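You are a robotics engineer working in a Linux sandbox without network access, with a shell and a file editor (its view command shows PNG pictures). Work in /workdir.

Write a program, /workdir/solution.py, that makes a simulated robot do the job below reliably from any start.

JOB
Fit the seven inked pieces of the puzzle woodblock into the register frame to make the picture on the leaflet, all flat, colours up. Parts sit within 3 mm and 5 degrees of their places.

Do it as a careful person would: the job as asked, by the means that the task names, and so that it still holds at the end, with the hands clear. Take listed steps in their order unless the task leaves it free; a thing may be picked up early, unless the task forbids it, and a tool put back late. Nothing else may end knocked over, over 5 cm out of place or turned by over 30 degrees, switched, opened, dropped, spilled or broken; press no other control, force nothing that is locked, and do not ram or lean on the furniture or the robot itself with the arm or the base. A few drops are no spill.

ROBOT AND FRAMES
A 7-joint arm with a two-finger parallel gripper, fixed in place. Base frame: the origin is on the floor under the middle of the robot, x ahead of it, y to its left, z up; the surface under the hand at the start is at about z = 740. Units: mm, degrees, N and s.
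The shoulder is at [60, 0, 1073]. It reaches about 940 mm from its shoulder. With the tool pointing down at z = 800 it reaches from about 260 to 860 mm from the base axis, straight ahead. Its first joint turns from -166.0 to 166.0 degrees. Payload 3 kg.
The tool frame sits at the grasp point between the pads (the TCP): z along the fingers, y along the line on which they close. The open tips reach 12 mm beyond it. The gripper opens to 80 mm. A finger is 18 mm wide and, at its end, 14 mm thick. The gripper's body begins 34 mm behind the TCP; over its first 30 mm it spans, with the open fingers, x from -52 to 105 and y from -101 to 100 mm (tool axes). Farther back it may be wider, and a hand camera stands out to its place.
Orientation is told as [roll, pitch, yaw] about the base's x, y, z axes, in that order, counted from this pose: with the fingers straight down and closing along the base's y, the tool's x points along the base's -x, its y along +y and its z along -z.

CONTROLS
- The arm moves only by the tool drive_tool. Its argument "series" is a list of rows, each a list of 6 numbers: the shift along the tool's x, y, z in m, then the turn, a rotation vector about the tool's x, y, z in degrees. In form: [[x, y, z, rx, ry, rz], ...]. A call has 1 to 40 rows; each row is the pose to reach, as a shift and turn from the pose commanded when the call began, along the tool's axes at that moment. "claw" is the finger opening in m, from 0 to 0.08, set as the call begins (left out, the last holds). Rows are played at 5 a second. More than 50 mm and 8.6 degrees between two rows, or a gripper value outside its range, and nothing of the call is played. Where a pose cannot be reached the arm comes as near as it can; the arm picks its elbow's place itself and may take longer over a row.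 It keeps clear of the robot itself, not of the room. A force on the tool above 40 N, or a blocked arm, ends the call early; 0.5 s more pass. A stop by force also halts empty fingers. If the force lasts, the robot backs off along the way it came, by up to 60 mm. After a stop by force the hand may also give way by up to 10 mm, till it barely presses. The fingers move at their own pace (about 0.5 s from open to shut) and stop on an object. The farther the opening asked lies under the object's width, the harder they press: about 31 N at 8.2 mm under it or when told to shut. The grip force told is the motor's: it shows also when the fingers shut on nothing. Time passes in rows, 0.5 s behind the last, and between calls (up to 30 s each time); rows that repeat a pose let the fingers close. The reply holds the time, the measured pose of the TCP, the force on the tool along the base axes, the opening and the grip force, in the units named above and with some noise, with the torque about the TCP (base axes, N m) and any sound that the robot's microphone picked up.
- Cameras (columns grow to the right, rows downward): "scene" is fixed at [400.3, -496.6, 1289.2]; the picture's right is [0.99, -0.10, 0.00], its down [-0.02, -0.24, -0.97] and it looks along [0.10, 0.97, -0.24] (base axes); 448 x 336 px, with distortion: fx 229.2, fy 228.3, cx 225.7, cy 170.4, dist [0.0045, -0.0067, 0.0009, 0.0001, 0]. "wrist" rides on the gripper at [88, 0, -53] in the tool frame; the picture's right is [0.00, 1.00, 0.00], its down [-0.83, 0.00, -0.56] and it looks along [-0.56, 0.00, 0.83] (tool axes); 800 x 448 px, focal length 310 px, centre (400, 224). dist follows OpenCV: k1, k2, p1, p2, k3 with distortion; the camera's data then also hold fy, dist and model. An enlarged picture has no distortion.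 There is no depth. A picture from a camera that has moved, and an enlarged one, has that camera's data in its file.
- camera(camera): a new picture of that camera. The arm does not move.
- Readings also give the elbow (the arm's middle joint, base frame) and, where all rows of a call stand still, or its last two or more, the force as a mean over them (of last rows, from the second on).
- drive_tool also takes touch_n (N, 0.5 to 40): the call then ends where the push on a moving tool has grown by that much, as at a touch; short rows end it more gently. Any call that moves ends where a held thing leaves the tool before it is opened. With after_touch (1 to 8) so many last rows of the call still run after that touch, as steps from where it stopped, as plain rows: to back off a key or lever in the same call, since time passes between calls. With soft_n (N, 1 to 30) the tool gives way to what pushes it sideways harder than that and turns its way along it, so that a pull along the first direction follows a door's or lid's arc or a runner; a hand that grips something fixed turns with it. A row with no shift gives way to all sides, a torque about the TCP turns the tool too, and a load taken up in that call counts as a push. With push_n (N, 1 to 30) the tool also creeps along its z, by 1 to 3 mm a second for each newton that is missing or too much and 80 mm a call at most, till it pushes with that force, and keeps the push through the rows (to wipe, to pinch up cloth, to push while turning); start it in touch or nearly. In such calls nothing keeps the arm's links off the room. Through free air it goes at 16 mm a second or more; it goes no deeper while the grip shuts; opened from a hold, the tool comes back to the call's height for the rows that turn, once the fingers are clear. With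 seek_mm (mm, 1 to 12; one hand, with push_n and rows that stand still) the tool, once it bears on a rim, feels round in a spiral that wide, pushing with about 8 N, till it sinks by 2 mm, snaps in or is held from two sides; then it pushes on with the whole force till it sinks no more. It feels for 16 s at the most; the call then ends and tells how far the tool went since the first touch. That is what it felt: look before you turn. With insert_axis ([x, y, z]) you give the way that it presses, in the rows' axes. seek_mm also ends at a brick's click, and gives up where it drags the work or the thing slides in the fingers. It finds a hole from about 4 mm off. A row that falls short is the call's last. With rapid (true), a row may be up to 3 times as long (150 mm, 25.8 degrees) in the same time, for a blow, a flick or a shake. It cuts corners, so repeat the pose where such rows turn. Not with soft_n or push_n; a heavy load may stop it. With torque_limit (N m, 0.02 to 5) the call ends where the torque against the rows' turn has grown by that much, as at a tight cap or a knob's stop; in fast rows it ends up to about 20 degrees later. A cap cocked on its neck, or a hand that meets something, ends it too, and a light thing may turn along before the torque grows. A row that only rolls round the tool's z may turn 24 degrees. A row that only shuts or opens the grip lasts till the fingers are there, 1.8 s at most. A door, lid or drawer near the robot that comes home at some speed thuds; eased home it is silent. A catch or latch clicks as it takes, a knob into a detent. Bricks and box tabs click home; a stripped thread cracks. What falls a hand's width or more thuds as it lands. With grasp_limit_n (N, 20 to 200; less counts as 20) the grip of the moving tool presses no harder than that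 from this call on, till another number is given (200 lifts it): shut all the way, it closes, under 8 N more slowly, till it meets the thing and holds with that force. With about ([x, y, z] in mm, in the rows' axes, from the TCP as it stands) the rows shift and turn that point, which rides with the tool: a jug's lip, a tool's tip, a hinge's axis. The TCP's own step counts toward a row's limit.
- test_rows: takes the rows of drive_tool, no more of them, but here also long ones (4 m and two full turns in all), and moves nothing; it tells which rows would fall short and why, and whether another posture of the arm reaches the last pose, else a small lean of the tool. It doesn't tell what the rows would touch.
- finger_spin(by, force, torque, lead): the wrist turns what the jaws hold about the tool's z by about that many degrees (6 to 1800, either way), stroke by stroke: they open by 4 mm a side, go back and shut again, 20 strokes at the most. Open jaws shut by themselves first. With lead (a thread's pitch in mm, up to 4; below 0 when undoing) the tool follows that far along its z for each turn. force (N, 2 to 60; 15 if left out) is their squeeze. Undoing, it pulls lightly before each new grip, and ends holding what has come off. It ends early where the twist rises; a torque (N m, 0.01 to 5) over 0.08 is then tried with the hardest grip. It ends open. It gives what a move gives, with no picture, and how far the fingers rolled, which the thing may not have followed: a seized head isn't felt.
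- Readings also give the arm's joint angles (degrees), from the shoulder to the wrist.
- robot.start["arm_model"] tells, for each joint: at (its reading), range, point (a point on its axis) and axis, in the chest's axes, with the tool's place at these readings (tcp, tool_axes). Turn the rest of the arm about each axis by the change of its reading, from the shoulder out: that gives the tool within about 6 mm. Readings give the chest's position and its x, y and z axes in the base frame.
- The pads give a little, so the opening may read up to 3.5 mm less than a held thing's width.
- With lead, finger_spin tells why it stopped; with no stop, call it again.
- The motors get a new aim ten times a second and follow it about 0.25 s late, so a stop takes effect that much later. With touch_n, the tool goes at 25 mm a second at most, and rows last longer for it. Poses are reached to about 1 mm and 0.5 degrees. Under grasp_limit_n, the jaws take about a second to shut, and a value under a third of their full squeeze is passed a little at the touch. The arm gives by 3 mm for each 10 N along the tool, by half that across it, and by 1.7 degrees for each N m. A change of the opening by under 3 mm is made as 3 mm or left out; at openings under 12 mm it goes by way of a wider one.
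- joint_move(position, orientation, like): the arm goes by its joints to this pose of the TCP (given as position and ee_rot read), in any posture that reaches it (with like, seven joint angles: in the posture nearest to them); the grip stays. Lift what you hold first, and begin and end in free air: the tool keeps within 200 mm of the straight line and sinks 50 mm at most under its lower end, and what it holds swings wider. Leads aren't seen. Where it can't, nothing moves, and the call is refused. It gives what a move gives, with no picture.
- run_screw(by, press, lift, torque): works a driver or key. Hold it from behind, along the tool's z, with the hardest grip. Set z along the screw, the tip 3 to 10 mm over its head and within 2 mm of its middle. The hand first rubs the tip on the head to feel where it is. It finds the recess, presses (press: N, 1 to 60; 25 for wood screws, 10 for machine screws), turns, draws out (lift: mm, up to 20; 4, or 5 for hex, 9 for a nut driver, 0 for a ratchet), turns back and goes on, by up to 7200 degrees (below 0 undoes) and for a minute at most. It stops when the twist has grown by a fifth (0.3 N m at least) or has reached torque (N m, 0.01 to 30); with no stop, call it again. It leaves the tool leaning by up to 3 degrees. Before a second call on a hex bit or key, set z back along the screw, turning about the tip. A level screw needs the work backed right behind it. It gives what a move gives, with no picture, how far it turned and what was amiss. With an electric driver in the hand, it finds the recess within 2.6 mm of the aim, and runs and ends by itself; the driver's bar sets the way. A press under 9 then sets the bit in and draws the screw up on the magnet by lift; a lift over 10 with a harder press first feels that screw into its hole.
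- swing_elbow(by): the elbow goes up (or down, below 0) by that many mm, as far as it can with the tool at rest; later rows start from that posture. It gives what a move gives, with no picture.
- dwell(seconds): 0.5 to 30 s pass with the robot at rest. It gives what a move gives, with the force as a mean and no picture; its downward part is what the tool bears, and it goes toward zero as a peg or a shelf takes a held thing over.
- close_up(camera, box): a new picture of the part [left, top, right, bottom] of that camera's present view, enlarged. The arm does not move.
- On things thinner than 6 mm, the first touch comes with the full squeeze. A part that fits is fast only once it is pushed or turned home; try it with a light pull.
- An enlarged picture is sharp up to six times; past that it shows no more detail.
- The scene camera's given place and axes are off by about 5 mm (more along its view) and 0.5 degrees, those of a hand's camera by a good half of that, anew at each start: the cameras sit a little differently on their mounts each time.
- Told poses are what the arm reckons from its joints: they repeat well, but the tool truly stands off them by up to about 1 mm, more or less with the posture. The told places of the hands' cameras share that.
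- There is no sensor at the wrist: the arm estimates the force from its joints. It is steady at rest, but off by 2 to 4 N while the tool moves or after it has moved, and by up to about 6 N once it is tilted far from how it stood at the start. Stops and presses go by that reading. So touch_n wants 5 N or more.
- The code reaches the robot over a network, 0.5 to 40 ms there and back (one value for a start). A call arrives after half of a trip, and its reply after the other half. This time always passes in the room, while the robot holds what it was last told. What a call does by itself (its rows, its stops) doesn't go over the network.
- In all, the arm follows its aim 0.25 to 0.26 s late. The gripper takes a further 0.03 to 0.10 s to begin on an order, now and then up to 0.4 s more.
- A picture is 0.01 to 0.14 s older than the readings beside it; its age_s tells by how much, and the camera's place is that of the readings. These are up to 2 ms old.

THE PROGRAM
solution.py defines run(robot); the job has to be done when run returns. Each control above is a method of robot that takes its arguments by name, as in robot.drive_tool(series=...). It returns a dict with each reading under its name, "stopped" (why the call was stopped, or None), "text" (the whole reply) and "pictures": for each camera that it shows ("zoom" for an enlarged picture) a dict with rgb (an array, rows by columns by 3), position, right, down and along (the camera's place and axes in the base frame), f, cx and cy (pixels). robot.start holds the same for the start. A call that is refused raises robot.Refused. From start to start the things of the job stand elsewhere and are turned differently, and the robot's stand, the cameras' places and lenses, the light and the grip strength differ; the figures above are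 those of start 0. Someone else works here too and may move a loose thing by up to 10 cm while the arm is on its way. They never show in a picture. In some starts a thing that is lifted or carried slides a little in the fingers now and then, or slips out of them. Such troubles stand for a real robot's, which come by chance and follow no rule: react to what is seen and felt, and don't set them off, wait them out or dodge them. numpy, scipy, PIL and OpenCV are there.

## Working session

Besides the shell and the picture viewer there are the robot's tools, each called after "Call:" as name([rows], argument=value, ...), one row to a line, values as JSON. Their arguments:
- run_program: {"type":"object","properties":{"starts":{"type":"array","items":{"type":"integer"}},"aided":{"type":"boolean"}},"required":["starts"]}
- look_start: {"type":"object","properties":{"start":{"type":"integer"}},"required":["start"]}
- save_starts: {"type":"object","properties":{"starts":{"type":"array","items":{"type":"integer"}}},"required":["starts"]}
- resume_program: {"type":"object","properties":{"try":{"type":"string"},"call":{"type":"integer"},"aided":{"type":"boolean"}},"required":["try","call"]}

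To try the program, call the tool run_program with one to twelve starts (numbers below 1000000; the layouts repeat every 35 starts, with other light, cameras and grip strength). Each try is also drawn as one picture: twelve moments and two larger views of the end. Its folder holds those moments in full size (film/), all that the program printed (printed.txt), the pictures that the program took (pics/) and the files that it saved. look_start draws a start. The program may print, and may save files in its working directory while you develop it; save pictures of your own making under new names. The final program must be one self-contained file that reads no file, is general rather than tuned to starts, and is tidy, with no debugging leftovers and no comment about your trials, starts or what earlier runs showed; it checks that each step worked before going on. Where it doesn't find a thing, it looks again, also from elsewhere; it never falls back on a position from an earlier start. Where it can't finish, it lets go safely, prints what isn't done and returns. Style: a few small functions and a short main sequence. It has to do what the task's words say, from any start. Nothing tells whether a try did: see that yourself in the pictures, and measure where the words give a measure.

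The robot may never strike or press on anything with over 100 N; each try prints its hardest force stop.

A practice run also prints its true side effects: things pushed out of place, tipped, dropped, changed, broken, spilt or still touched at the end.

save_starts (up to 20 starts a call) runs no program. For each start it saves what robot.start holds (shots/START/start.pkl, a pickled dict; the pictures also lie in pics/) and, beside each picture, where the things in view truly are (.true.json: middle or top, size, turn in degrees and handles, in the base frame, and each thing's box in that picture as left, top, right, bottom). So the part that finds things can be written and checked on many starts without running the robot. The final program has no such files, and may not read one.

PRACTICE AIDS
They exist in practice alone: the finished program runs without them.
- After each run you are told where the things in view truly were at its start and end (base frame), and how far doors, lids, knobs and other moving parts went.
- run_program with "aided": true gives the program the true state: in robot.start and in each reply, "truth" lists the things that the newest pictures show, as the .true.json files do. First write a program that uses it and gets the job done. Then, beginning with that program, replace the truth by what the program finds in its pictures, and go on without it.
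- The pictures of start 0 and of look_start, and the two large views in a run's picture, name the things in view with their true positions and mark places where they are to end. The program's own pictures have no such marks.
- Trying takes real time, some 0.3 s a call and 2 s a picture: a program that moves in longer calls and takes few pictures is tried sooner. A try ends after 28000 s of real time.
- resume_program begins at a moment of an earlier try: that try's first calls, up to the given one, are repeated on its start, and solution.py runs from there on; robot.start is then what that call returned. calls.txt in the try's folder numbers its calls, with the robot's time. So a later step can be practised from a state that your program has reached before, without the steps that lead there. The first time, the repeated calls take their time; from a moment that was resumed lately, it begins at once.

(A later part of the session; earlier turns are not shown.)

View /workdir/runs/010_start25/film.png

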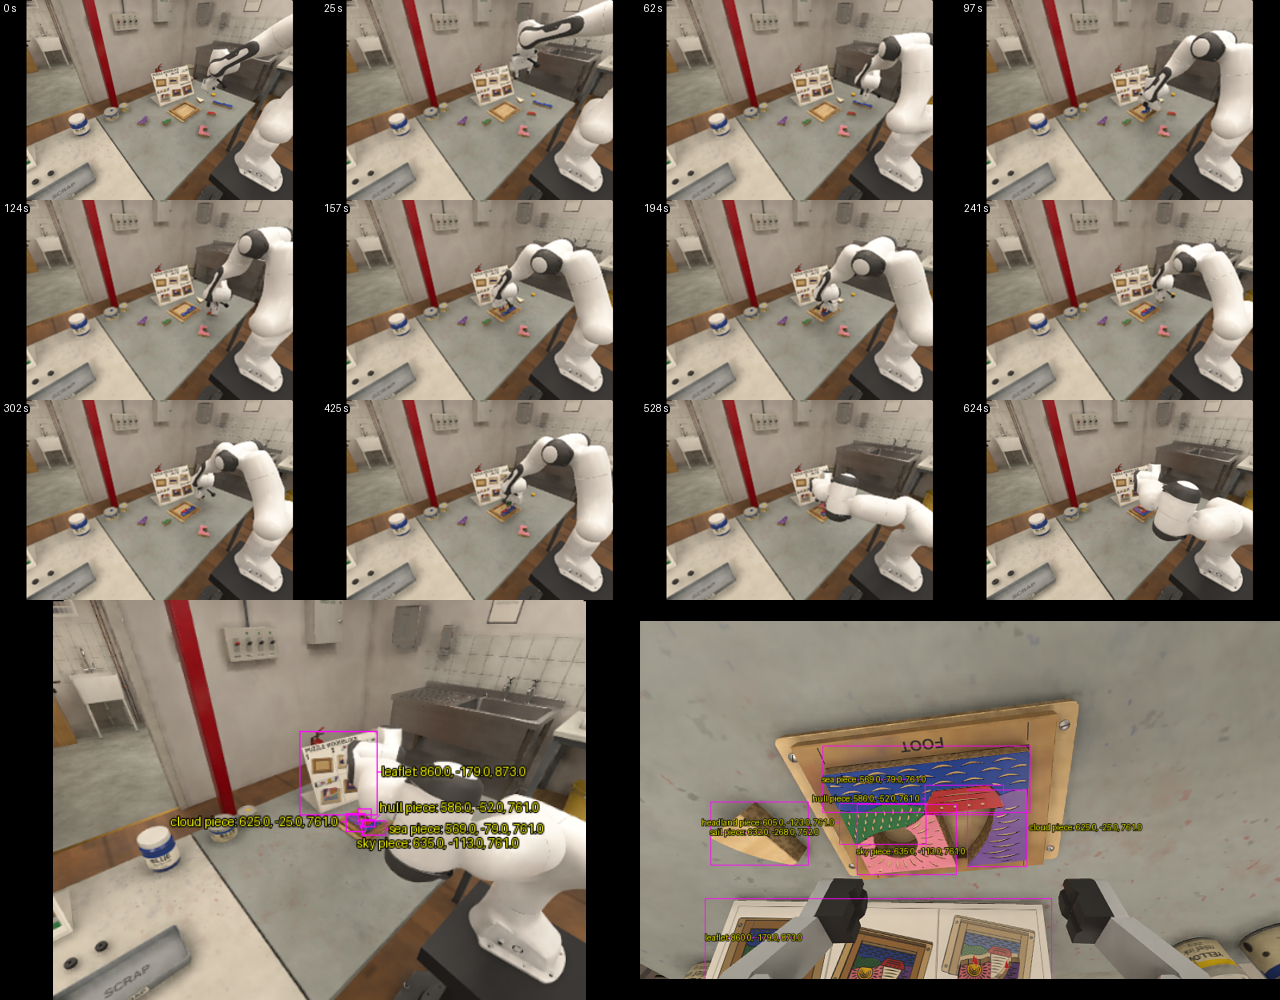

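```bash
cd /workdir && cut -c1-220 runs/010_start25/printed.txt | grep -v "tick " | head -230
```

```text
frame 1.07 610.0 -76.0 90
calibrate [-1.95, -5.41, -0.06, 1.53, 0.01, 1.52, -3.99, -0.04, -0.08, 0.03] rms 0.06 0.09
lettering 0.0 0.16
leaflet 0.64 97.5 155.0 -9.0
calibrate [-0.11, -5.36, 0.0, -0.08, -1.25, -2.61, -1.43, 0.03, -0.02, 0.11] rms 0.17 0.48
   search sea 763.3 0.65 436.04 -401.99 198
   search hull 763.3 0.64 433.04 -209.99 42
   search sail 763.3 0.8 616.04 -305.99 270
   search headland 763.3 0.66 592.04 138.01 78
   search sky 763.3 0.56 358.04 6.01 294
   search sun 763.3 0.82 589.04 -491.99 0
   search cloud 763.3 0.66 718.04 267.01 42
FRAME [610.04, -77.99, 760.94, -88.55, 0.0, 0.0] LEAFLET [772.95, -171.28, 740.0, -97.47, 0.0, 0.0]
   fit sea sight 1.0 share 1.0 rms 0.2 shift [-2.55, -0.13, -1.02, 0.39, 0.03, 0.71]
   fit sea sight 1.0 share 1.0 rms 0.3 shift [0.0, -0.28, -0.54, -0.1, -0.14, 0.1]
   search hull 763.3 0.04 580.04 -301.19 270
   fit sail sight 1.0 share 1.0 rms 0.16 shift [-2.92, 1.98, 0.73, -0.95, 0.01, 0.1]
   fit sail sight 1.0 share 1.0 rms 0.18 shift [-0.03, 0.56, 0.36, -0.02, 0.01, 0.11]
   search headland 763.3 0.03 581.64 -273.99 84
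   search sky 763.3 0.02 546.44 -267.59 0
   fit sun sight 1.0 share 1.0 rms 0.22 shift [4.09, -0.82, -0.28, 3.31, -0.54, -0.93]
   fit sun sight 1.0 share 1.0 rms 0.39 shift [-0.71, 0.6, 0.28, -0.71, -0.14, -0.16]
   search cloud 763.3 0.21 394.44 -414.79 132
LOCATED sea [438.34, -400.81, 762.76, -161.7, -0.14, 0.1] offset [314.08, -134.94, -9.48, -73.15, -0.14, 0.1] t 56.9 [183.9, -81.0, 1364.1]
  grip 0.0 (0, 90)
   fit sea sight 1.0 share 1.0 rms 0.34 shift [0.59, -0.07, 1.11, 0.04, 0.08, 0.0]
   fit sea sight 1.0 share 1.0 rms 0.34 shift [-0.01, 0.0, 0.53, 0.0, -0.04, 0.02]
   settled 1 [0.21, -0.29, -0.04, 0.07, 0.16, 0.02]
  pick sea True 38.6 40.2 29.5 [0.31, -0.69, 0.76, 0.07, 0.16, -0.08]
  NOT ARRIVED [435.19, -404.91, 816.0, 18.33, 0.04, -0.02] [-0.09, -0.29, -0.2, 0.07, 0.16, 0.02] stopped in row 5: the held thing left the tool; the commanded pose is now the measured one [-1.8, -0.5, -1.9] stopped in r
   fit sea sight 1.0 share 1.0 rms 0.19 shift [0.95, -3.77, -1.82, 3.75, 0.05, 0.65]
   fit sea sight 1.0 share 1.0 rms 0.26 shift [-0.0, -0.31, -0.76, -0.08, -0.13, 0.09]
   search hull 763.3 0.04 578.57 -301.73 270
   fit sail sight 1.0 share 1.0 rms 0.14 shift [0.07, -0.35, -0.21, -0.01, -0.07, -0.03]
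   fit sail sight 1.0 share 1.0 rms 0.15 shift [0.0, 0.08, 0.1, 0.02, -0.01, 0.06]
   search headland 763.3 0.03 464.97 -351.33 186
   search sky 763.3 0.02 548.17 -266.53 0
   fit sun sight 1.0 share 1.0 rms 0.15 shift [1.22, -1.21, -1.4, 1.5, -0.5, -0.79]
   fit sun sight 1.0 share 1.0 rms 0.36 shift [-1.59, 1.36, 0.17, -0.75, -0.11, -0.16]
   search cloud 763.3 0.21 392.97 -413.73 138
LOCATED sea [435.57, -397.36, 762.54, -157.99, -0.13, 0.09] offset [310.56, -137.62, -9.7, -69.44, -0.13, 0.09] t 74.5 [184.8, -80.0, 1363.8]
  grip 1.0 (1, 90)
   fit sea sight 0.84 share 1.0 rms 0.32 shift [0.76, -0.13, 1.48, 0.0, -0.02, -0.06]
   fit sea sight 0.84 share 1.0 rms 0.33 shift [-0.04, 0.0, 0.63, 0.0, -0.12, 0.02]
   settled 0 [-0.33, 0.1, -0.09, -0.01, -0.02, -0.38]
  pick sea True 24.8 25.9 30.1 [0.07, -0.4, 0.01, -0.01, 0.18, 0.12]
   fit sea sight 0.4 share 0.98 rms 0.26 shift [-0.01, -0.08, 0.64, -0.13, 0.27, 1.74]
  hold [-21.3, -4.06, 4.39, -179.87, 0.26, 1.74]
  entry [0.0, 0.0] 99.0
   settled 4 [-0.19, 0.13, -0.13, 0.12, 0.24, 0.16]
   lower True [-0.89, 0.03, 0.07, 0.12, 0.24, 0.16] [-0.6, -0.7, -0.4] [559.8, -62.2, 795.0]
   lower False [1.31, -0.37, 1.57, 0.02, 0.34, -0.14] [2.3, 0.0, 1.7] [562.0, -62.6, 778.7]
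   fit sea sight 1.0 share 1.0 rms 0.21 shift [-0.22, 0.87, -1.22, 0.11, 0.03, 0.27]
   fit sea sight 1.0 share 1.0 rms 0.22 shift [0.02, -0.27, -0.87, -0.0, 0.03, 0.02]
   fit hull sight 0.79 share 1.0 rms 0.15 shift [-4.9, -2.1, -2.7, -2.18, 0.88, -0.77]
   fit hull sight 0.78 share 1.0 rms 0.24 shift [1.06, 1.28, -0.41, 0.4, -0.02, 0.07]
   fit sail sight 1.0 share 1.0 rms 0.16 shift [3.48, -3.4, 1.01, -0.21, -0.19, -0.18]
   fit sail sight 1.0 share 1.0 rms 0.24 shift [0.88, 0.69, 0.39, 0.11, -0.15, 0.04]
   fit headland sight 1.0 share 1.0 rms 0.2 shift [4.72, -0.65, -0.32, -0.4, 0.08, -0.06]
   fit headland sight 1.0 share 1.0 rms 0.19 shift [-0.23, 0.09, -0.15, 0.02, 0.07, -0.01]
   search sky 763.3 0.04 456.49 -221.02 324
   search sun 763.3 0.08 643.69 -177.82 0
   fit cloud sight 0.36 share 0.99 rms 0.2 shift [11.54, 4.21, -2.72, -0.75, -0.81, -0.16]
   fit cloud sight 0.35 share 0.98 rms 0.27 shift [-6.09, -0.4, 0.04, -0.2, -0.12, -0.04]
LOCATED sea [565.89, -83.2, 771.43, -88.44, 0.03, 0.02] offset [-0.2, 0.6, -0.8, 0.11, 0.03, 0.02] t 113.5 [170.1, -16.0, 1380.1]
   fit hull sight 1.0 share 1.0 rms 0.15 shift [3.87, -0.69, -1.12, 0.31, -0.33, -0.33]
   fit hull sight 1.0 share 1.0 rms 0.13 shift [-0.19, 0.68, -0.47, -0.22, 0.04, 0.03]
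   fit sail sight 1.0 share 1.0 rms 0.17 shift [-3.01, -0.48, 1.68, -0.02, 0.08, -0.08]
   fit sail sight 1.0 share 1.0 rms 0.31 shift [1.23, 2.68, 0.47, -0.0, -0.1, 0.13]
   search headland 763.3 0.04 578.0 -232.36 90
   search sky 763.3 0.02 554.0 -347.56 180
   search sun 763.3 0.03 526.8 -69.16 180
   search cloud 763.3 0.25 581.2 -88.36 0
LOCATED hull [433.61, -210.79, 762.83, 40.3, 0.04, 0.03] offset [156.13, -157.48, -9.41, 128.85, 0.04, 0.03] t 117.2 [101.2, -32.9, 1394.9]
  grip 0.0 (0, -90)
   fit hull sight 1.0 share 0.94 rms 0.21 shift [-0.27, -0.26, 1.08, -0.18, -0.1, -0.06]
   fit hull sight 1.0 share 0.94 rms 0.22 shift [0.03, 0.0, 0.56, -0.0, -0.07, 0.0]
   settled 0 [-0.42, 0.17, 0.44, 0.08, 0.07, -0.0]
  pick hull True 22.4 23.8 30.2 [-0.12, -0.23, 0.34, 0.08, 0.07, -0.0]
   fit hull sight 0.41 share 0.94 rms 0.24 shift [-0.31, -0.41, 0.97, -0.07, -0.77, 0.12]
  hold [0.41, -0.83, 4.02, 0.07, 0.77, -0.12]
   fit sea sight 0.42 share 0.67 rms 0.35 shift [0.53, -0.86, 0.4, -0.09, 0.1, -0.02]
  entry [-0.4, 2.4] 1.93
   settled 1 [-0.07, 0.09, 0.04, -0.02, 0.13, 0.02]
   lower True [-0.07, 0.09, 0.04, -0.02, 0.13, 0.02] [-0.1, -1.8, 1.0] [588.6, -50.6, 794.6]
   lower True [-0.18, -0.25, 0.02, -0.02, 0.13, 0.12] [-0.9, -0.1, 0.9] [586.1, -51.4, 785.7]
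   fit hull sight 1.0 share 1.0 rms 0.21 shift [-0.34, 3.55, -0.85, 3.8, -0.05, 0.31]
   fit hull sight 1.0 share 0.99 rms 0.25 shift [-0.09, -0.43, -0.26, 0.05, 0.02, -0.01]
   fit sail sight 1.0 share 1.0 rms 0.19 shift [1.83, -2.5, 0.46, -0.02, -0.18, -0.23]
   fit sail sight 1.0 share 1.0 rms 0.3 shift [0.71, 0.45, 0.4, 0.1, -0.19, 0.03]
   fit headland sight 1.0 share 0.99 rms 0.23 shift [-0.18, -0.35, -0.51, 0.14, -0.1, -0.02]
   fit headland sight 1.0 share 0.99 rms 0.21 shift [-0.5, 0.23, -0.2, -0.03, 0.06, 0.01]
   search sky 763.3 0.03 643.1 83.68 0
   search sun 763.3 0.09 647.9 -177.12 168
   fit cloud sight 0.64 share 0.99 rms 0.24 shift [0.64, -0.26, -0.75, 0.46, -0.42, -0.06]
   fit cloud sight 0.64 share 0.99 rms 0.22 shift [-1.65, -0.14, 0.08, -0.08, -0.18, -0.06]
LOCATED hull [590.2, -50.24, 772.04, -84.69, 0.02, -0.01] offset [-0.4, 3.11, -0.2, 3.86, 0.02, -0.01] t 149.5 [186.0, 12.8, 1374.0]
  drag hull [590.43, -50.06, 784.04, -5.39, 0.0, 0.0] [32.8, -12.21, 0.0]
  NOT ARRIVED [590.43, -50.06, 778.04, -5.39, 0.0, 0.0] [0.17, 0.06, 6.66, -0.01, 0.2, 0.1] stopped in row 5: the force on the tool changed by as much as was asked; the commanded pose now lies on the row's line, as far a
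  dragged [623.6, -62.1, 784.2] [-4.3, 1.5, 6.8] [299.0, 38.0, 1291.9]
   fit hull sight 1.0 share 1.0 rms 0.17 shift [-0.87, -3.21, -0.65, 0.17, 0.28, -0.1]
   fit hull sight 1.0 share 1.0 rms 0.19 shift [-0.08, -0.28, -0.46, -0.2, 0.03, -0.05]
   fit sail sight 1.0 share 1.0 rms 0.17 shift [-0.33, -1.19, 0.31, -0.08, -0.09, -0.13]
   fit sail sight 1.0 share 1.0 rms 0.24 shift [0.42, 0.22, 0.4, 0.09, -0.18, 0.01]
   fit headland sight 0.94 share 1.0 rms 0.29 shift [2.26, 0.42, -1.91, -0.05, -0.41, -0.46]
   fit headland sight 0.93 share 0.99 rms 0.29 shift [-1.74, 0.49, -0.47, -0.1, 0.1, -0.0]
   search sky 763.3 0.03 528.6 -196.85 180
   search sun 763.3 0.08 645.4 -177.65 0
   fit cloud sight 0.37 share 0.98 rms 0.17 shift [9.59, 2.15, -4.88, 0.39, -0.91, 0.11]
LOCATED hull [619.44, -61.83, 771.84, -84.72, 0.03, -0.05] offset [11.92, 32.05, -0.4, 3.83, 0.03, -0.05] t 161.5 [214.1, 22.2, 1359.9]
  grip 0.0 (0, -90)
   fit hull sight 1.0 share 0.98 rms 0.27 shift [-0.26, 0.41, 0.77, -0.27, -0.61, -0.3]
   fit hull sight 1.0 share 0.98 rms 0.36 shift [-0.15, -0.03, 0.52, 0.02, -0.32, -0.03]
   settled 2 [0.06, -0.1, -0.22, 0.18, 0.12, -0.07]
  pick hull True 22.4 23.8 30.1 [-0.24, 0.3, 0.08, 0.18, 0.12, -0.07]
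   fit hull sight 0.4 share 0.96 rms 0.27 shift [-0.98, -0.3, 1.64, -0.1, -0.46, -0.12]
  hold [1.05, -0.96, 3.35, 0.1, 0.46, 0.12]
   fit sea sight 0.41 share 0.66 rms 0.32 shift [0.74, -1.15, 0.4, -0.12, 0.06, -0.02]
  entry [-0.4, 2.4] 1.93
   settled 4 [-0.05, -0.07, 0.11, 0.25, 0.04, 0.08]
   lower True [0.25, -0.37, -0.09, 0.15, 0.04, 0.08] [-0.8, -1.7, 0.8] [588.8, -51.7, 793.8]
   lower True [-0.47, 0.3, -0.63, 0.25, 0.04, 0.08] [-0.3, 0.5, 0.4] [585.7, -51.5, 785.0]
   fit hull sight 1.0 share 1.0 rms 0.3 shift [1.31, -0.13, -0.15, 2.31, 0.21, 0.43]
   fit hull sight 1.0 share 1.0 rms 0.33 shift [-0.02, -0.18, 0.07, -0.15, 0.0, 0.03]
   fit sail sight 1.0 share 0.99 rms 0.18 shift [-0.54, 0.6, 0.28, -0.07, -0.13, -0.05]
   fit sail sight 1.0 share 1.0 rms 0.26 shift [0.41, 0.27, 0.37, 0.05, -0.18, 0.04]
   fit headland sight 1.0 share 0.99 rms 0.18 shift [0.12, -0.96, -0.04, 0.15, -0.16, -0.04]
   fit headland sight 1.0 share 0.99 rms 0.16 shift [-0.39, 0.18, -0.13, -0.04, 0.03, 0.01]
   search sky 763.3 0.03 644.7 83.68 0
   search sun 763.3 0.09 647.9 -177.12 0
   fit cloud sight 0.65 share 1.0 rms 0.18 shift [-5.82, -1.56, 3.34, -0.13, 0.49, -0.13]
   fit cloud sight 0.64 share 0.99 rms 0.21 shift [-3.35, -0.23, 0.07, -0.17, -0.17, -0.06]
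LOCATED hull [586.82, -52.03, 772.37, -86.39, 0.0, 0.03] offset [1.3, -0.31, 0.13, 2.16, 0.0, 0.03] t 201.7 [186.0, 15.0, 1373.9]
   fit sail sight 1.0 share 1.0 rms 0.17 shift [-3.92, -0.09, -0.21, -0.02, -0.36, 0.11]
   fit sail sight 1.0 share 1.0 rms 0.18 shift [0.01, -0.07, 0.29, 0.02, -0.04, 0.06]
   search headland 763.3 0.05 589.96 -455.34 168
   search sky 763.3 0.02 738.76 -442.54 180
   fit sun sight 1.0 share 1.0 rms 0.22 shift [-2.46, -2.18, -0.86, -0.37, -0.17, -0.78]
   fit sun sight 1.0 share 1.0 rms 0.38 shift [-0.33, 1.22, 0.2, -0.16, -0.06, -0.2]
   search cloud 763.3 0.03 583.56 -162.54 114
LOCATED sail [615.47, -304.23, 763.59, -91.01, -0.04, 0.06] offset [252.3, -18.01, -8.65, -2.46, -0.04, 0.06] t 205.8 [275.0, -24.9, 1318.0]
  grip 0.0 (0, 90)
   fit sail sight 1.0 share 1.0 rms 0.2 shift [0.5, 0.85, 0.37, -0.09, -0.29, -0.06]
   fit sail sight 1.0 share 1.0 rms 0.19 shift [0.02, 0.08, 0.57, 0.04, -0.14, 0.05]
   settled 1 [0.15, 0.58, 0.25, 0.06, -0.17, 0.04]
  pick sail True 51.0 53.4 30.0 [0.45, -0.12, 0.05, 0.06, -0.07, 0.04]
   fit sail sight 0.76 share 0.48 rms 0.57 shift [-2.12, 1.84, 0.1, -6.89, -5.29, 3.66]
   fit sail sight 1.0 share 1.0 rms 0.18 shift [-0.28, -0.38, -0.15, 0.41, -0.11, -0.06]
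   fit sail sight 1.0 share 1.0 rms 0.2 shift [0.05, 0.08, 0.3, 0.02, -0.04, 0.03]
   search headland 763.3 0.04 590.78 -451.97 168
   search sky 763.3 0.02 739.58 -439.17 180
   fit sun sight 1.0 share 1.0 rms 0.19 shift [0.23, -1.75, -1.07, 0.03, -0.1, -0.72]
   fit sun sight 1.0 share 1.0 rms 0.36 shift [-0.38, 1.38, 0.13, 0.02, -0.04, -0.18]
   search cloud 763.3 0.05 587.58 -159.17 114
LOCATED sail [616.09, -304.54, 763.6, -90.64, -0.04, 0.03] offset [252.63, -17.39, -8.64, -2.08, -0.04, 0.03] t 233.3 [273.0, -25.2, 1318.9]
  grip 0.0 (0, 90)
   fit sail sight 1.0 share 1.0 rms 0.18 shift [0.0, 0.86, 0.3, -0.04, -0.29, -0.03]
   fit sail sight 1.0 share 1.0 rms 0.2 shift [0.02, 0.08, 0.52, 0.04, -0.13, 0.05]
   settled 1 [-0.16, 0.13, -0.29, 0.14, 0.03, 0.13]
  pick sail True 51.0 53.4 30.0 [-0.36, -0.27, -0.29, 0.14, 0.03, 0.03]
   fit sail sight 0.73 share 0.44 rms 0.49 shift [-2.22, 1.65, 1.16, -9.87, -7.37, 4.35]
   fit sail sight 1.0 share 1.0 rms 0.17 shift [-0.58, -0.45, 0.15, 0.06, -0.17, -0.04]
   fit sail sight 1.0 share 1.0 rms 0.2 shift [0.08, 0.12, 0.47, 0.03, -0.06, 0.05]
   search headland 763.3 0.04 591.43 -451.78 168
   search sky 763.3 0.02 740.23 -438.98 180
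   fit sun sight 1.0 share 1.0 rms 0.2 shift [0.36, -1.17, -0.66, 0.44, -0.28, -0.7]
   fit sun sight 1.0 share 1.0 rms 0.34 shift [-0.27, 1.06, 0.22, -0.25, -0.06, -0.2]
   search cloud 763.3 0.05 588.23 -158.98 114
LOCATED sail [616.71, -304.07, 763.77, -90.55, -0.06, 0.05] offset [252.18, -16.76, -8.47, -2.0, -0.06, 0.05] t 260.7 [273.1, -24.0, 1319.1]
  grip 0.0 (0, 90)
   fit sail sight 1.0 share 1.0 rms 0.18 shift [0.24, 1.23, 0.29, -0.1, -0.29, -0.04]
   fit sail sight 1.0 share 1.0 rms 0.22 shift [0.02, 0.09, 0.67, 0.04, -0.15, 0.07]
   settled 0 [0.05, 0.12, 0.06, 0.01, 0.05, 0.05]
  pick sail True 51.0 53.4 29.5 [0.25, -0.18, 0.46, 0.01, 0.05, 0.05]
   fit sail sight 0.56 share 0.63 rms 0.26 shift [4.66, -11.6, 7.62, 0.43, 0.07, -1.02]
   fit sail sight 1.0 share 1.0 rms 0.18 shift [-0.47, -1.19, -0.14, -0.4, -0.13, -0.03]
   fit sail sight 1.0 share 1.0 rms 0.2 shift [0.06, 0.08, 0.4, 0.02, -0.05, 0.05]
   search headland 763.3 0.04 589.22 -453.15 162
   search sky 763.3 0.02 741.22 -438.75 180
   fit sun sight 1.0 share 1.0 rms 0.2 shift [0.25, -1.13, -0.86, -0.16, -0.13, -0.79]
   fit sun sight 1.0 share 1.0 rms 0.39 shift [-0.31, 1.18, 0.21, -0.13, -0.04, -0.21]
   search cloud 763.3 0.05 571.62 -157.15 180
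LOCATED sail [616.92, -303.93, 763.7, -91.0, -0.05, 0.05] offset [252.03, -16.54, -8.54, -2.45, -0.05, 0.05] t 285.9 [273.1, -25.0, 1319.2]
  grip 0.0 (0, 90)
   fit sail sight 1.0 share 1.0 rms 0.18 shift [-0.0, 1.05, 0.18, -0.06, -0.29, -0.03]
   fit sail sight 1.0 share 1.0 rms 0.2 shift [0.02, 0.07, 0.5, 0.04, -0.15, 0.06]
   settled 0 [-0.2, 0.29, -0.17, 0.03, 0.14, 0.05]
  pick sail True 51.0 53.4 29.8 [0.3, -0.51, 0.03, 0.03, 0.14, 0.05]
   fit sail sight 0.72 share 0.51 rms 0.57 shift [-2.43, 1.47, 0.14, -7.06, -5.34, 3.42]
   fit sail sight 1.0 share 1.0 rms 0.17 shift [-0.68, -0.83, -0.1, 0.26, -0.24, -0.02]
   fit sail sight 1.0 share 1.0 rms 0.2 shift [0.05, 0.04, 0.34, 0.02, -0.05, 0.04]
   search headland 763.3 0.04 592.44 -451.17 168
   search sky 763.3 0.02 741.24 -438.37 180
   fit sun sight 1.0 share 1.0 rms 0.18 shift [0.4, -1.0, -0.87, 0.51, -0.11, -0.8]
   fit sun sight 1.0 share 1.0 rms 0.37 shift [-0.32, 1.22, 0.22, -0.07, -0.04, -0.22]
   search cloud 763.3 0.05 587.64 -158.37 114
LOCATED sail [617.27, -303.33, 763.64, -90.74, -0.05, 0.04] offset [251.44, -16.18, -8.6, -2.19, -0.05, 0.04] t 310.8 [274.9, -21.2, 1318.1]
  grip 0.0 (0, 90)
   fit sail sight 1.0 share 1.0 rms 0.18 shift [0.25, 1.0, 0.32, -0.09, -0.33, -0.04]
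   fit sail sight 1.0 share 1.0 rms 0.19 shift [0.03, 0.09, 0.58, 0.04, -0.15, 0.06]
   settled 0 [0.31, 0.32, -0.44, -0.01, 0.04, -0.24]
  pick sail True 51.0 53.4 30.0 [0.41, 0.12, 0.26, -0.01, -0.06, -0.24]
  NOT ARRIVED [606.8, -48.56, 812.54, 9.45, 0.0, 0.0] [-2.1, -59.64, 3.56, -0.75, 0.0, -0.3] stopped in row 8: the held thing left the tool; the commanded pose is now the measured one [-0.1, -1.9, -1.1] stopped in row 8:
   search sail 763.3 0.36 765.75 -218.68 354
   fit sail sight 1.0 share 0.44 rms 0.99 shift [-60.95, 32.78, 50.08, -17.07, 2.35, -27.87]
   search sail 772.3 0.34 756.15 -229.88 270
   fit sail sight 1.0 share 0.52 rms 0.41 shift [0.97, 3.09, 5.27, 8.69, 14.13, 24.08]
   search sail 777.3 0.36 751.35 -226.68 270
   fit sail sight 1.0 share 0.52 rms 0.5 shift [3.9, 7.96, 0.89, 9.78, 15.05, 26.67]
   search sail 795.6 0.34 732.15 -215.48 270
   fit sail sight 0.9 share 0.55 rms 0.42 shift [8.35, 10.73, -4.09, 7.28, 12.78, 18.17]
   search sail 763.3 0.43 762.55 -236.28 168
   fit sail sight 1.0 share 0.43 rms 0.18 shift [18.65, 4.54, 18.98, -6.65, -12.18, 5.07]
   search sail 772.3 0.44 756.15 -239.48 162
   fit sail sight 1.0 share 0.44 rms 0.21 shift [11.68, 3.35, 11.85, -0.01, -5.13, 3.88]
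   search sail 777.3 0.43 751.35 -239.48 162
   fit sail sight 1.0 share 0.45 rms 0.22 shift [8.23, 2.24, 9.68, -1.38, -1.32, 5.25]
   search sail 795.6 0.45 746.55 -225.08 264
   fit sail sight 1.0 share 0.53 rms 0.19 shift [-4.38, -5.03, 8.1, -10.3, -11.44, 4.42]
   search sail 763.3 0.26 247.04 585.01 180
   fit sail sight 1.0 share 0.32 rms 0.52 shift [-0.11, 1.55, 2.23, -5.94, -1.74, -6.52]
   search sail 763.3 0.05 253.44 532.21 264
   search sail 772.3 0.05 253.44 530.61 264
   search sail 777.3 0.05 253.44 529.01 264
   search sail 795.6 0.05 239.04 719.41 174
   search sail 763.3 0.04 351.04 545.01 312
   search sail 772.3 0.04 351.04 545.01 312
   search sail 777.3 0.04 349.44 543.41 312
   search sail 795.6 0.04 347.84 541.81 312
   search sail 763.3 0.27 259.04 531.01 264
```

```bash
cd /workdir && cut -c1-200 runs/010_start25/printed.txt | grep -v "tick " | sed -n '230,420p' | grep -v "search" | grep -v "^   fit \(sail\|hull\|sea\)" | head -120; ls runs/010_start25/pics | grep png | tr '\n' ' '; cut -c1-160 runs/010_start25/calls.txt | sed -n 1,12p
```

```text
   fit headland sight 1.0 share 0.96 rms 0.43 shift [-3.28, 0.53, 1.6, -0.91, 1.13, -0.92]
   fit headland sight 1.0 share 0.98 rms 0.43 shift [0.1, -0.73, 0.46, 0.93, -0.02, -0.09]
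   fit cloud sight 0.62 share 1.0 rms 0.18 shift [1.56, -3.17, -2.17, 0.94, -0.87, 0.42]
   fit cloud sight 0.61 share 1.0 rms 0.29 shift [-3.48, 1.21, 0.11, -0.84, -0.2, -0.02]
LOCATED headland [592.94, 138.71, 763.76, 77.72, -0.02, -0.09] offset [-268.92, -2.26, -8.48, 166.27, -0.02, -0.09] t 409.1 [204.9, 19.9, 1365.0]
  grip 0.0 (0, -90)
   fit headland sight 1.0 share 0.99 rms 0.54 shift [0.17, -0.74, 0.41, -0.13, 0.01, 0.18]
   fit headland sight 1.0 share 0.98 rms 0.52 shift [0.09, 0.01, 0.75, -0.0, -0.08, 0.04]
   settled 0 [0.01, 0.19, 0.46, 0.11, -0.01, -0.03]
  pick headland True 27.8 29.5 30.5 [0.61, 0.09, 0.16, 0.11, -0.01, -0.13]
   fit headland sight 0.38 share 0.8 rms 0.51 shift [1.0, -0.47, 0.31, -0.3, -1.32, 0.26]
  hold [-9.74, -2.11, 4.93, 6.3, 1.34, -0.12]
  entry [1.4, 1.0] 2.03
   settled 5 [0.41, 0.16, -0.07, -0.05, 0.06, 0.02]
   lower True [0.41, -0.04, 0.33, -0.05, 0.06, 0.02] [-1.3, -1.2, 0.1] [601.1, -121.8, 795.8]
   lower True [0.05, 0.19, -0.07, -0.05, 0.06, 0.02] [-0.2, -0.6, 0.5] [599.7, -120.2, 785.7]
   fit headland sight 1.0 share 0.99 rms 0.36 shift [-1.68, -0.22, 0.14, 1.12, 0.84, 1.23]
   fit headland sight 1.0 share 0.99 rms 0.48 shift [-0.25, -0.13, 0.29, -0.32, 0.02, 0.11]
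   fit sun sight 0.31 share 1.0 rms 0.14 shift [-0.29, -2.56, 0.28, 2.03, 0.31, -0.95]
   fit sun sight 0.31 share 1.0 rms 0.16 shift [0.14, -0.23, 0.06, -0.84, -0.07, -0.09]
   fit cloud sight 1.0 share 0.51 rms 0.19 shift [10.78, 8.28, -21.06, -2.47, 3.96, 4.94]
LOCATED headland [601.6, -128.15, 772.59, -87.75, 0.02, 0.11] offset [-1.93, -0.36, 0.35, 0.8, 0.02, 0.11] t 450.5 [201.9, -23.0, 1366.1]
   fit sky sight 1.0 share 1.0 rms 0.36 shift [0.26, 2.37, 0.2, 3.39, 0.38, 0.16]
   fit sky sight 1.0 share 1.0 rms 0.4 shift [0.03, 0.1, 0.04, -0.06, 0.1, 0.06]
LOCATED sky [360.42, 6.75, 763.34, -62.67, 0.1, 0.06] offset [-124.26, -282.72, -8.9, 25.88, 0.1, 0.06] t 456.7 [-50.0, 264.0, 1230.1]
  grip 0.0 (0, -90)
   fit sky sight 0.94 share 0.99 rms 0.33 shift [-0.84, 0.22, 0.9, 0.06, -0.19, 0.0]
   fit sky sight 0.94 share 0.99 rms 0.35 shift [0.02, 0.0, 0.9, -0.0, -0.1, 0.02]
   settled 0 [-0.1, 0.34, -0.32, -0.18, 0.2, -0.12]
  pick sky True 21.9 22.9 29.8 [0.1, 0.54, -0.22, -0.28, 0.1, -0.12]
   fit sky sight 0.53 share 0.84 rms 0.49 shift [-0.3, -0.02, 1.25, -1.3, -0.44, -0.26]
  hold [10.85, 15.53, 3.74, 1.31, 0.44, 0.27]
  entry [-1.0, 2.0] 2.06
   settled 2 [0.13, 0.01, 0.52, -0.06, -0.04, -0.27]
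   lower True [-0.17, -0.49, 0.42, -0.06, -0.04, -0.27] [-0.2, -1.5, 0.2] [663.8, -120.2, 794.7]
  NOT ARRIVED [662.0, -120.76, 776.48, -87.24, 0.44, 0.27] [-0.5, -0.34, 11.82, -0.06, -0.04, -0.27] stopped in row 8: the force on the tool changed by as much as was asked; the commanded pose now lie
   lower False [0.0, 0.0, 0.0, 0.0, 0.0, 0.0] [-1.6, -0.7, -0.9] [661.5, -121.1, 788.3]
   fit sky sight 1.0 share 1.0 rms 0.32 shift [-0.55, -0.71, 4.86, -0.36, -7.94, 1.83]
LOCATED sky [645.47, -109.77, 777.1, -88.91, -7.94, 1.83] offset [-0.55, -0.71, 4.86, -0.36, -7.94, 1.83] t 489.4 [270.1, 208.9, 1211.9]
  grip 0.0 (0, -90)
   fit sky sight 0.94 share 1.0 rms 0.46 shift [-0.94, -0.48, 1.63, 0.02, -0.32, -0.7]
   settled 0 [0.21, 0.14, -0.28, 0.2, 0.16, -0.03]
  pick sky True 21.6 22.9 29.4 [-0.19, 0.24, 0.22, 0.3, 0.16, -0.03]
   fit sky sight 0.52 share 0.84 rms 0.5 shift [-0.38, -0.01, 1.12, -1.03, -0.3, -0.21]
  hold [10.99, 15.48, 3.88, 1.04, 0.29, 0.22]
  entry [-1.0, 2.0] 2.06
   settled 1 [-0.02, 0.06, -0.32, 0.21, 0.21, 0.18]
   lower True [-0.12, 0.06, -0.02, 0.21, 0.21, 0.28] [-0.8, -1.9, -0.5] [663.8, -119.8, 794.4]
  NOT ARRIVED [661.94, -120.91, 776.62, -87.51, 0.29, 0.22] [0.06, 1.31, 12.58, 0.21, 0.11, 0.18] stopped in row 6: the force on the tool changed by as much as was asked; the commanded pose now lies o
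   lower False [0.0, 0.0, 0.0, 0.0, 0.0, 0.0] [-0.7, 0.0, 1.1] [662.0, -119.6, 789.2]
   fit sky sight 1.0 share 1.0 rms 0.38 shift [-2.66, -2.13, -0.29, 0.63, 0.29, 0.52]
   fit sky sight 1.0 share 1.0 rms 0.43 shift [-0.02, -0.07, -0.16, -0.01, 0.12, 0.09]
LOCATED sky [643.93, -107.69, 772.14, -87.93, 0.12, 0.09] offset [-2.68, -2.2, -0.1, 0.62, 0.12, 0.09] t 518.8 [271.0, 202.0, 1220.0]
  grip 0.0 (0, -90)
   fit sky sight 0.94 share 0.99 rms 0.36 shift [-0.45, 0.03, 1.63, -0.05, -0.3, -0.1]
   fit sky sight 0.94 share 0.99 rms 0.41 shift [0.02, -0.0, 1.44, 0.0, -0.15, -0.0]
   settled 1 [0.0, -0.33, 0.03, -0.33, 0.05, -0.1]
  pick sky True 21.6 22.9 29.9 [0.0, -0.33, 0.13, -0.33, 0.05, -0.1]
   fit sky sight 0.52 share 0.82 rms 0.44 shift [-1.02, -0.28, 0.64, 0.09, -0.22, -0.3]
  hold [11.93, 15.52, 4.4, -0.09, 0.22, 0.3]
  entry [-1.0, 2.0] 2.06
   settled 2 [-0.09, 0.1, 0.17, 0.14, -0.02, -0.2]
   lower True [0.11, -0.2, 0.57, 0.14, -0.02, -0.2] [-1.3, -1.1, 1.4] [664.1, -121.0, 795.5]
  NOT ARRIVED [662.01, -121.85, 777.13, -88.64, 0.22, 0.3] [0.39, 0.85, 12.37, 0.04, -0.02, -0.3] stopped in row 8: the force on the tool changed by as much as was asked; the commanded pose now lies o
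   lower False [0.0, 0.0, 0.0, 0.0, 0.0, 0.0] [0.0, -0.1, 0.2] [662.4, -121.0, 789.5]
   fit sky sight 1.0 share 1.0 rms 0.33 shift [-0.8, -1.39, -0.02, 0.18, 0.26, 0.38]
   fit sky sight 1.0 share 1.0 rms 0.37 shift [-0.01, -0.03, 0.01, -0.01, 0.09, 0.09]
LOCATED sky [644.75, -109.54, 772.31, -88.38, 0.09, 0.09] offset [-0.81, -1.42, 0.07, 0.17, 0.09, 0.09] t 552.9 [269.2, 200.0, 1225.1]
  NOT ARRIVED [564.88, -473.44, 888.36, -43.16, 0.0, 0.0] [4.92, 40.94, 7.74, 3.56, -0.2, 0.1] None [-0.9, -0.9, 0.2] chest axes: [[1.0, 0.0, 0.0], [0.0, 1.0, 0.0], [0.0, 0.0, 1.0]]
   fit sun sight 1.0 share 1.0 rms 0.2 shift [1.04, 5.27, -0.12, -1.28, -0.25, -0.91]
   fit sun sight 1.0 share 1.0 rms 0.29 shift [-0.18, 0.25, 0.35, -0.22, -0.06, -0.13]
LOCATED sun [589.68, -490.71, 763.65, 2.91, -0.06, -0.13] offset [368.2, -51.65, -8.59, 91.46, -0.06, -0.13] t 557.2 [384.2, 9.9, 1109.0]
  grip 0.0 (0, -90)
  NOT ARRIVED [589.54, -489.56, 813.64, 9.91, -0.05, -0.13] [-19.34, 57.06, 82.56, -49.01, -0.15, 0.23] None [-1.8, -1.0, 0.1] chest axes: [[1.0, 0.0, 0.0], [0.0, 1.0, 0.0], [0.0, 0.0, 1.0]]
  NOT ARRIVED [565.18, -468.01, 888.65, -42.81, 0.0, 0.0] [4.92, 35.51, 7.65, 3.71, -0.2, 0.1] None [-1.8, -1.0, 0.1] chest axes: [[1.0, 0.0, 0.0], [0.0, 1.0, 0.0], [0.0, 0.0, 1.0]]
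   fit sun sight 1.0 share 1.0 rms 0.2 shift [0.08, -0.04, 0.18, 0.09, -0.21, -0.71]
   fit sun sight 1.0 share 1.0 rms 0.31 shift [0.01, -0.0, 0.5, -0.23, -0.08, -0.13]
LOCATED sun [589.78, -490.74, 763.8, 2.76, -0.08, -0.13] offset [368.24, -51.55, -8.43, 91.31, -0.08, -0.13] t 560.5 [385.0, 10.2, 1099.0]
  grip 1.0 (1, 90)
  NOT ARRIVED [589.96, -492.08, 813.81, 101.76, 0.14, -0.06] [-19.16, 59.48, 82.29, -139.36, -0.34, 0.16] None [-2.0, -0.2, -0.3] chest axes: [[1.0, 0.0, 0.0], [0.0, 1.0, 0.0], [0.0, 0.0, 1.0]]
  NOT ARRIVED [565.28, -468.05, 888.8, -42.81, 0.0, 0.0] [5.52, 35.45, 7.1, 5.21, -0.2, 0.1] None [-2.0, -0.2, -0.3] chest axes: [[1.0, 0.0, 0.0], [0.0, 1.0, 0.0], [0.0, 0.0, 1.0]]
   fit sun sight 1.0 share 1.0 rms 0.16 shift [-0.2, -0.11, 0.21, 0.51, -0.15, -0.76]
   fit sun sight 1.0 share 1.0 rms 0.28 shift [0.05, -0.08, 0.59, -0.19, -0.08, -0.14]
LOCATED sun [589.65, -490.94, 763.89, 3.08, -0.08, -0.14] offset [368.43, -51.69, -8.35, 91.63, -0.08, -0.14] t 563.9 [386.0, 10.0, 1092.0]
  grip 2.0 (2, -90)
  NOT ARRIVED [589.84, -492.27, 813.89, -113.92, -0.09, 0.14] [-18.34, 59.67, 82.01, 75.82, -0.11, -0.04] None [-1.7, -0.1, -0.1] chest axes: [[1.0, 0.0, 0.0], [0.0, 1.0, 0.0], [0.0, 0.0, 1.0]]
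  NOT ARRIVED [565.15, -468.23, 888.89, -42.83, 0.0, 0.0] [6.75, 35.93, 7.01, 4.73, -0.2, 0.1] None [-1.6, -0.2, -0.1] chest axes: [[1.0, 0.0, 0.0], [0.0, 1.0, 0.0], [0.0, 0.0, 1.0]]
   fit sun sight 1.0 share 1.0 rms 0.2 shift [-0.0, 0.37, 0.29, -0.42, 0.13, -0.56]
   fit sun sight 1.0 share 1.0 rms 0.28 shift [0.15, -0.21, 0.53, -0.08, -0.05, -0.12]
LOCATED sun [589.78, -490.76, 763.83, 2.59, -0.05, -0.12] offset [368.26, -51.55, -8.41, 91.14, -0.05, -0.12] t 567.3 [386.0, 8.9, 1093.0]
  grip 2.0 (2, 90)
  NOT ARRIVED [589.97, -492.1, 813.83, 65.59, 0.09, -0.1] [-17.57, 59.7, 82.17, -102.19, -0.29, 0.2] None [-1.3, -0.8, -2.0] chest axes: [[1.0, 0.0, 0.0], [0.0, 1.0, 0.0], [0.0, 0.0, 1.0]]
  NOT ARRIVED [565.28, -468.07, 888.83, -42.81, 0.0, 0.0] [7.42, 35.87, 7.27, 6.21, -0.2, 0.1] None [-1.2, -0.7, -1.9] chest axes: [[1.0, 0.0, 0.0], [0.0, 1.0, 0.0], [0.0, 0.0, 1.0]]
   fit sun sight 1.0 share 1.0 rms 0.18 shift [-0.44, 0.27, 0.37, 0.11, 0.08, -0.76]
   fit sun sight 1.0 share 1.0 rms 0.33 shift [0.12, -0.18, 0.59, -0.02, -0.06, -0.14]
LOCATED sun [589.46, -490.69, 763.89, 2.67, -0.06, -0.14] offset [368.17, -51.87, -8.35, 91.22, -0.06, -0.14] t 570.7 [386.0, 8.9, 1093.0]
  grip 2.87 (1, -90)
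  NOT ARRIVED [589.64, -492.02, 813.89, -78.33, -0.15, 0.04] [-16.94, 59.92, 82.11, 41.23, -0.05, 0.06] None [-1.0, -0.2, -1.2] chest axes: [[1.0, 0.0, 0.0], [0.0, 1.0, 0.0], [0.0, 0.0, 1.0]]
  NOT ARRIVED [564.97, -467.99, 888.89, -42.82, 0.0, 0.0] [7.73, 35.89, 7.11, 5.72, -0.2, 0.1] None [-1.0, -0.1, -1.2] chest axes: [[1.0, 0.0, 0.0], [0.0, 1.0, 0.0], [0.0, 0.0, 1.0]]
   fit sun sight 1.0 share 1.0 rms 0.15 shift [-0.0, -0.28, -0.29, -0.01, 0.1, -0.84]
   fit sun sight 1.0 share 1.0 rms 0.3 shift [-0.06, 0.06, 0.41, 0.05, -0.04, -0.13]
LOCATED sun [589.41, -490.91, 763.71, 2.71, -0.04, -0.13] offset [368.4, -51.92, -8.53, 91.26, -0.04, -0.13] t 574.0 [386.0, 8.9, 1093.0]
  grip 3.05 (3, 90)
  NOT ARRIVED [589.6, -492.25, 813.71, 137.71, 0.12, 0.07] [-15.5, 59.85, 82.19, -172.81, -0.32, 0.03] None [-2.1, -1.6, -1.6] chest axes: [[1.0, 0.0, 0.0], [0.0, 1.0, 0.0], [0.0, 0.0, 1.0]]
  NOT ARRIVED [564.92, -468.21, 888.71, -42.84, 0.0, 0.0] [9.28, 35.91, 7.19, 7.74, -0.2, 0.1] None [-2.1, -1.6, -1.6] chest axes: [[1.0, 0.0, 0.0], [0.0, 1.0, 0.0], [0.0, 0.0, 1.0]]
   fit sun sight 1.0 share 1.0 rms 0.19 shift [0.2, 0.1, 0.03, 0.55, -0.14, -0.6]
   fit sun sight 1.0 share 1.0 rms 0.27 shift [-0.01, 0.01, 0.46, -0.06, -0.06, -0.12]
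LOCATED sun [589.59, -490.8, 763.76, 3.2, -0.06, -0.12] offset [368.29, -51.74, -8.48, 91.75, -0.06, -0.12] t 577.5 [386.0, 8.9, 1093.0]
  grip 10.0 (0, -90)
  NOT ARRIVED [589.45, -489.65, 813.76, 10.2, -0.04, -0.13] [-15.25, 57.35, 82.14, -44.8, -0.16, 0.23] None [-2.2, -0.8, -1.7] chest axes: [[1.0, 0.0, 0.0], [0.0, 1.0, 0.0], [0.0, 0.0, 1.0]]
   fit cloud sight 1.0 share 0.99 rms 0.44 shift [-2.74, -0.25, 0.31, -0.43, -0.37, -1.02]
   fit cloud sight 1.0 share 0.98 rms 0.51 shift [-0.19, -0.11, 0.67, 0.34, -0.07, -0.11]
LOCATED cloud [717.03, 268.05, 763.97, 41.54, -0.07, -0.11] offset [-279.0, 90.73, -8.27, 130.09, -0.07, -0.11] t 584.8 [206.1, 290.0, 1104.1]
  grip 0.0 (0, 90)
   fit cloud sight 1.0 share 0.97 rms 0.39 shift [0.68, -0.72, 0.7, 0.22, 0.12, -0.01]
   fit cloud sight 1.0 share 0.96 rms 0.42 shift [0.05, 0.01, 1.23, 0.04, -0.01, 0.02]
   settled 2 [-0.69, 0.12, -0.53, 0.1, 0.02, -0.0]
  pick cloud True 49.1 51.0 29.7 [-0.49, 0.32, 0.17, 0.1, 0.02, -0.1]
   fit cloud sight 0.72 share 0.84 rms 0.43 shift [-0.01, -1.24, 1.11, -0.09, -0.16, -0.5]
  hold [1.0, 22.54, 4.08, 60.09, -0.36, 0.39]
000_scene.png 000_wrist.png 003_wrist.png 007_wrist.png 010_wrist.png 014_wrist.png 017_wrist.png 021_wrist.png 025_zoom.png 027_zoom.png 030_zoom.png 033_zoom.png 035_zoom.png 039_wrist.png 043_zoom.png 053_wrist.png 057_zoom.png 065_zoom.png 066_wrist.png 083_wrist.png 087_wrist.png 090_zoom.png 099_zoom.png 100_wrist.png 112_wrist.png 122_wrist.png 126_zoom.png 136_zoom.png 137_wrist.png 152_wrist.png 156_wrist.png 159_zoom.png 168_zoom.png 176_wrist.png 179_zoom.png 188_zoom.png 196_wrist.png 199_zoom.png 207_zoom.png 215_wrist.png 218_zoom.png 225_zoom.png 233_wrist.png 236_zoom.png 247_wrist.png 250_wrist.png 254_wrist.png 257_wrist.png 260_wrist.png 263_wrist.png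 266_wrist.png 269_wrist.png 273_wrist.png 276_wrist.png 279_wrist.png 282_wrist.png 285_wrist.png 289_wrist.png 292_wrist.png 295_wrist.png 298_wrist.png 302_wrist.png 305_wrist.png 308_zoom.png 316_zoom.png 317_wrist.png 332_wrist.png 335_wrist.png 338_zoom.png 345_zoom.png 346_wrist.png 358_wrist.png 361_zoom.png 369_zoom.png 370_wrist.png 380_wrist.png 383_zoom.png 392_zoom.png 393_wrist.png 404_wrist.png 408_wrist.png 412_wrist.png 416_wrist.png 420_wrist.png 424_wrist.png 428_wrist.png 432_wrist.png 436_wrist.png 440_zoom.png 449_zoom.png 450_wrist.png 461_wrist.png 464_wrist.png 1 1.4 s drive_tool
2 4.9 s drive_tool
3 4.9 s camera
4 5.8 s drive_tool
5 7.7 s drive_tool
6 7.7 s camera
7 8.7 s drive_tool
8 10.6 s drive_tool
9 10.6 s camera
10 11.5 s drive_tool
11 13.5 s drive_tool
12 13.5 s camera
```

```bash
cd /workdir && cat dev/mosaic.py | head -30; python3 - <<'E'
from PIL import Image
fs=['065_zoom','168_zoom','345_zoom','449_zoom','247_wrist','461_wrist']
im=Image.new('RGB',(1600,448*3))
for i,f in enumerate(fs):
    im.paste(Image.open(f'runs/010_start25/pics/{f}.png').resize((800,448)),(800*(i%2),448*(i//2)))
im.save('/tmp/m.png')
E
```

```text
exec(open('/workdir/dev/base.py').read())
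import glob,sys
def surveys():
    out={}
    for f in sorted(glob.glob('/workdir/runs/*/survey.pkl')): out[int(f.split('start')[1].split('/')[0])]=f
    return out
xs=np.arange(0,1100,3.); ys=np.arange(-1000,1000,3.)
X,Y=np.meshgrid(xs,ys,indexing='ij')
def top(p,z):
    P=np.stack([X,Y,np.full_like(X,z)],-1); uv=(project(p,P)-.5).astype(np.float32); uv[((P-p['position'])@p['along'])<50]=-9
    return cv2.remap(p['rgb'].astype(np.float32),uv[...,0],uv[...,1],cv2.INTER_LINEAR,borderValue=(np.nan,)*3)
ims=[]
for s,f in sorted(surveys().items()):
    d=pickle.load(open(f,'rb'))
    az=np.arctan2(Y,X-60); T=np.array([top(p,750) for p,_ in d]); w=np.array([abs(az-np.arctan2(p['position'][1],p['position'][0]-60)) for p,_ in d])
    im=np.nan_to_num(np.take_along_axis(T,w.argmin(0)[None,...,None],0)[0])[::-1,::-1,::-1].astype(np.uint8).copy()
    cv2.putText(im,str(s),(5,25),0,1,(0,255,255),2); ims.append(im)
cv2.imwrite('/workdir/dev/v.png',np.vstack([np.hstack(ims[i*3:i*3+3]) for i in range(4)]))
```

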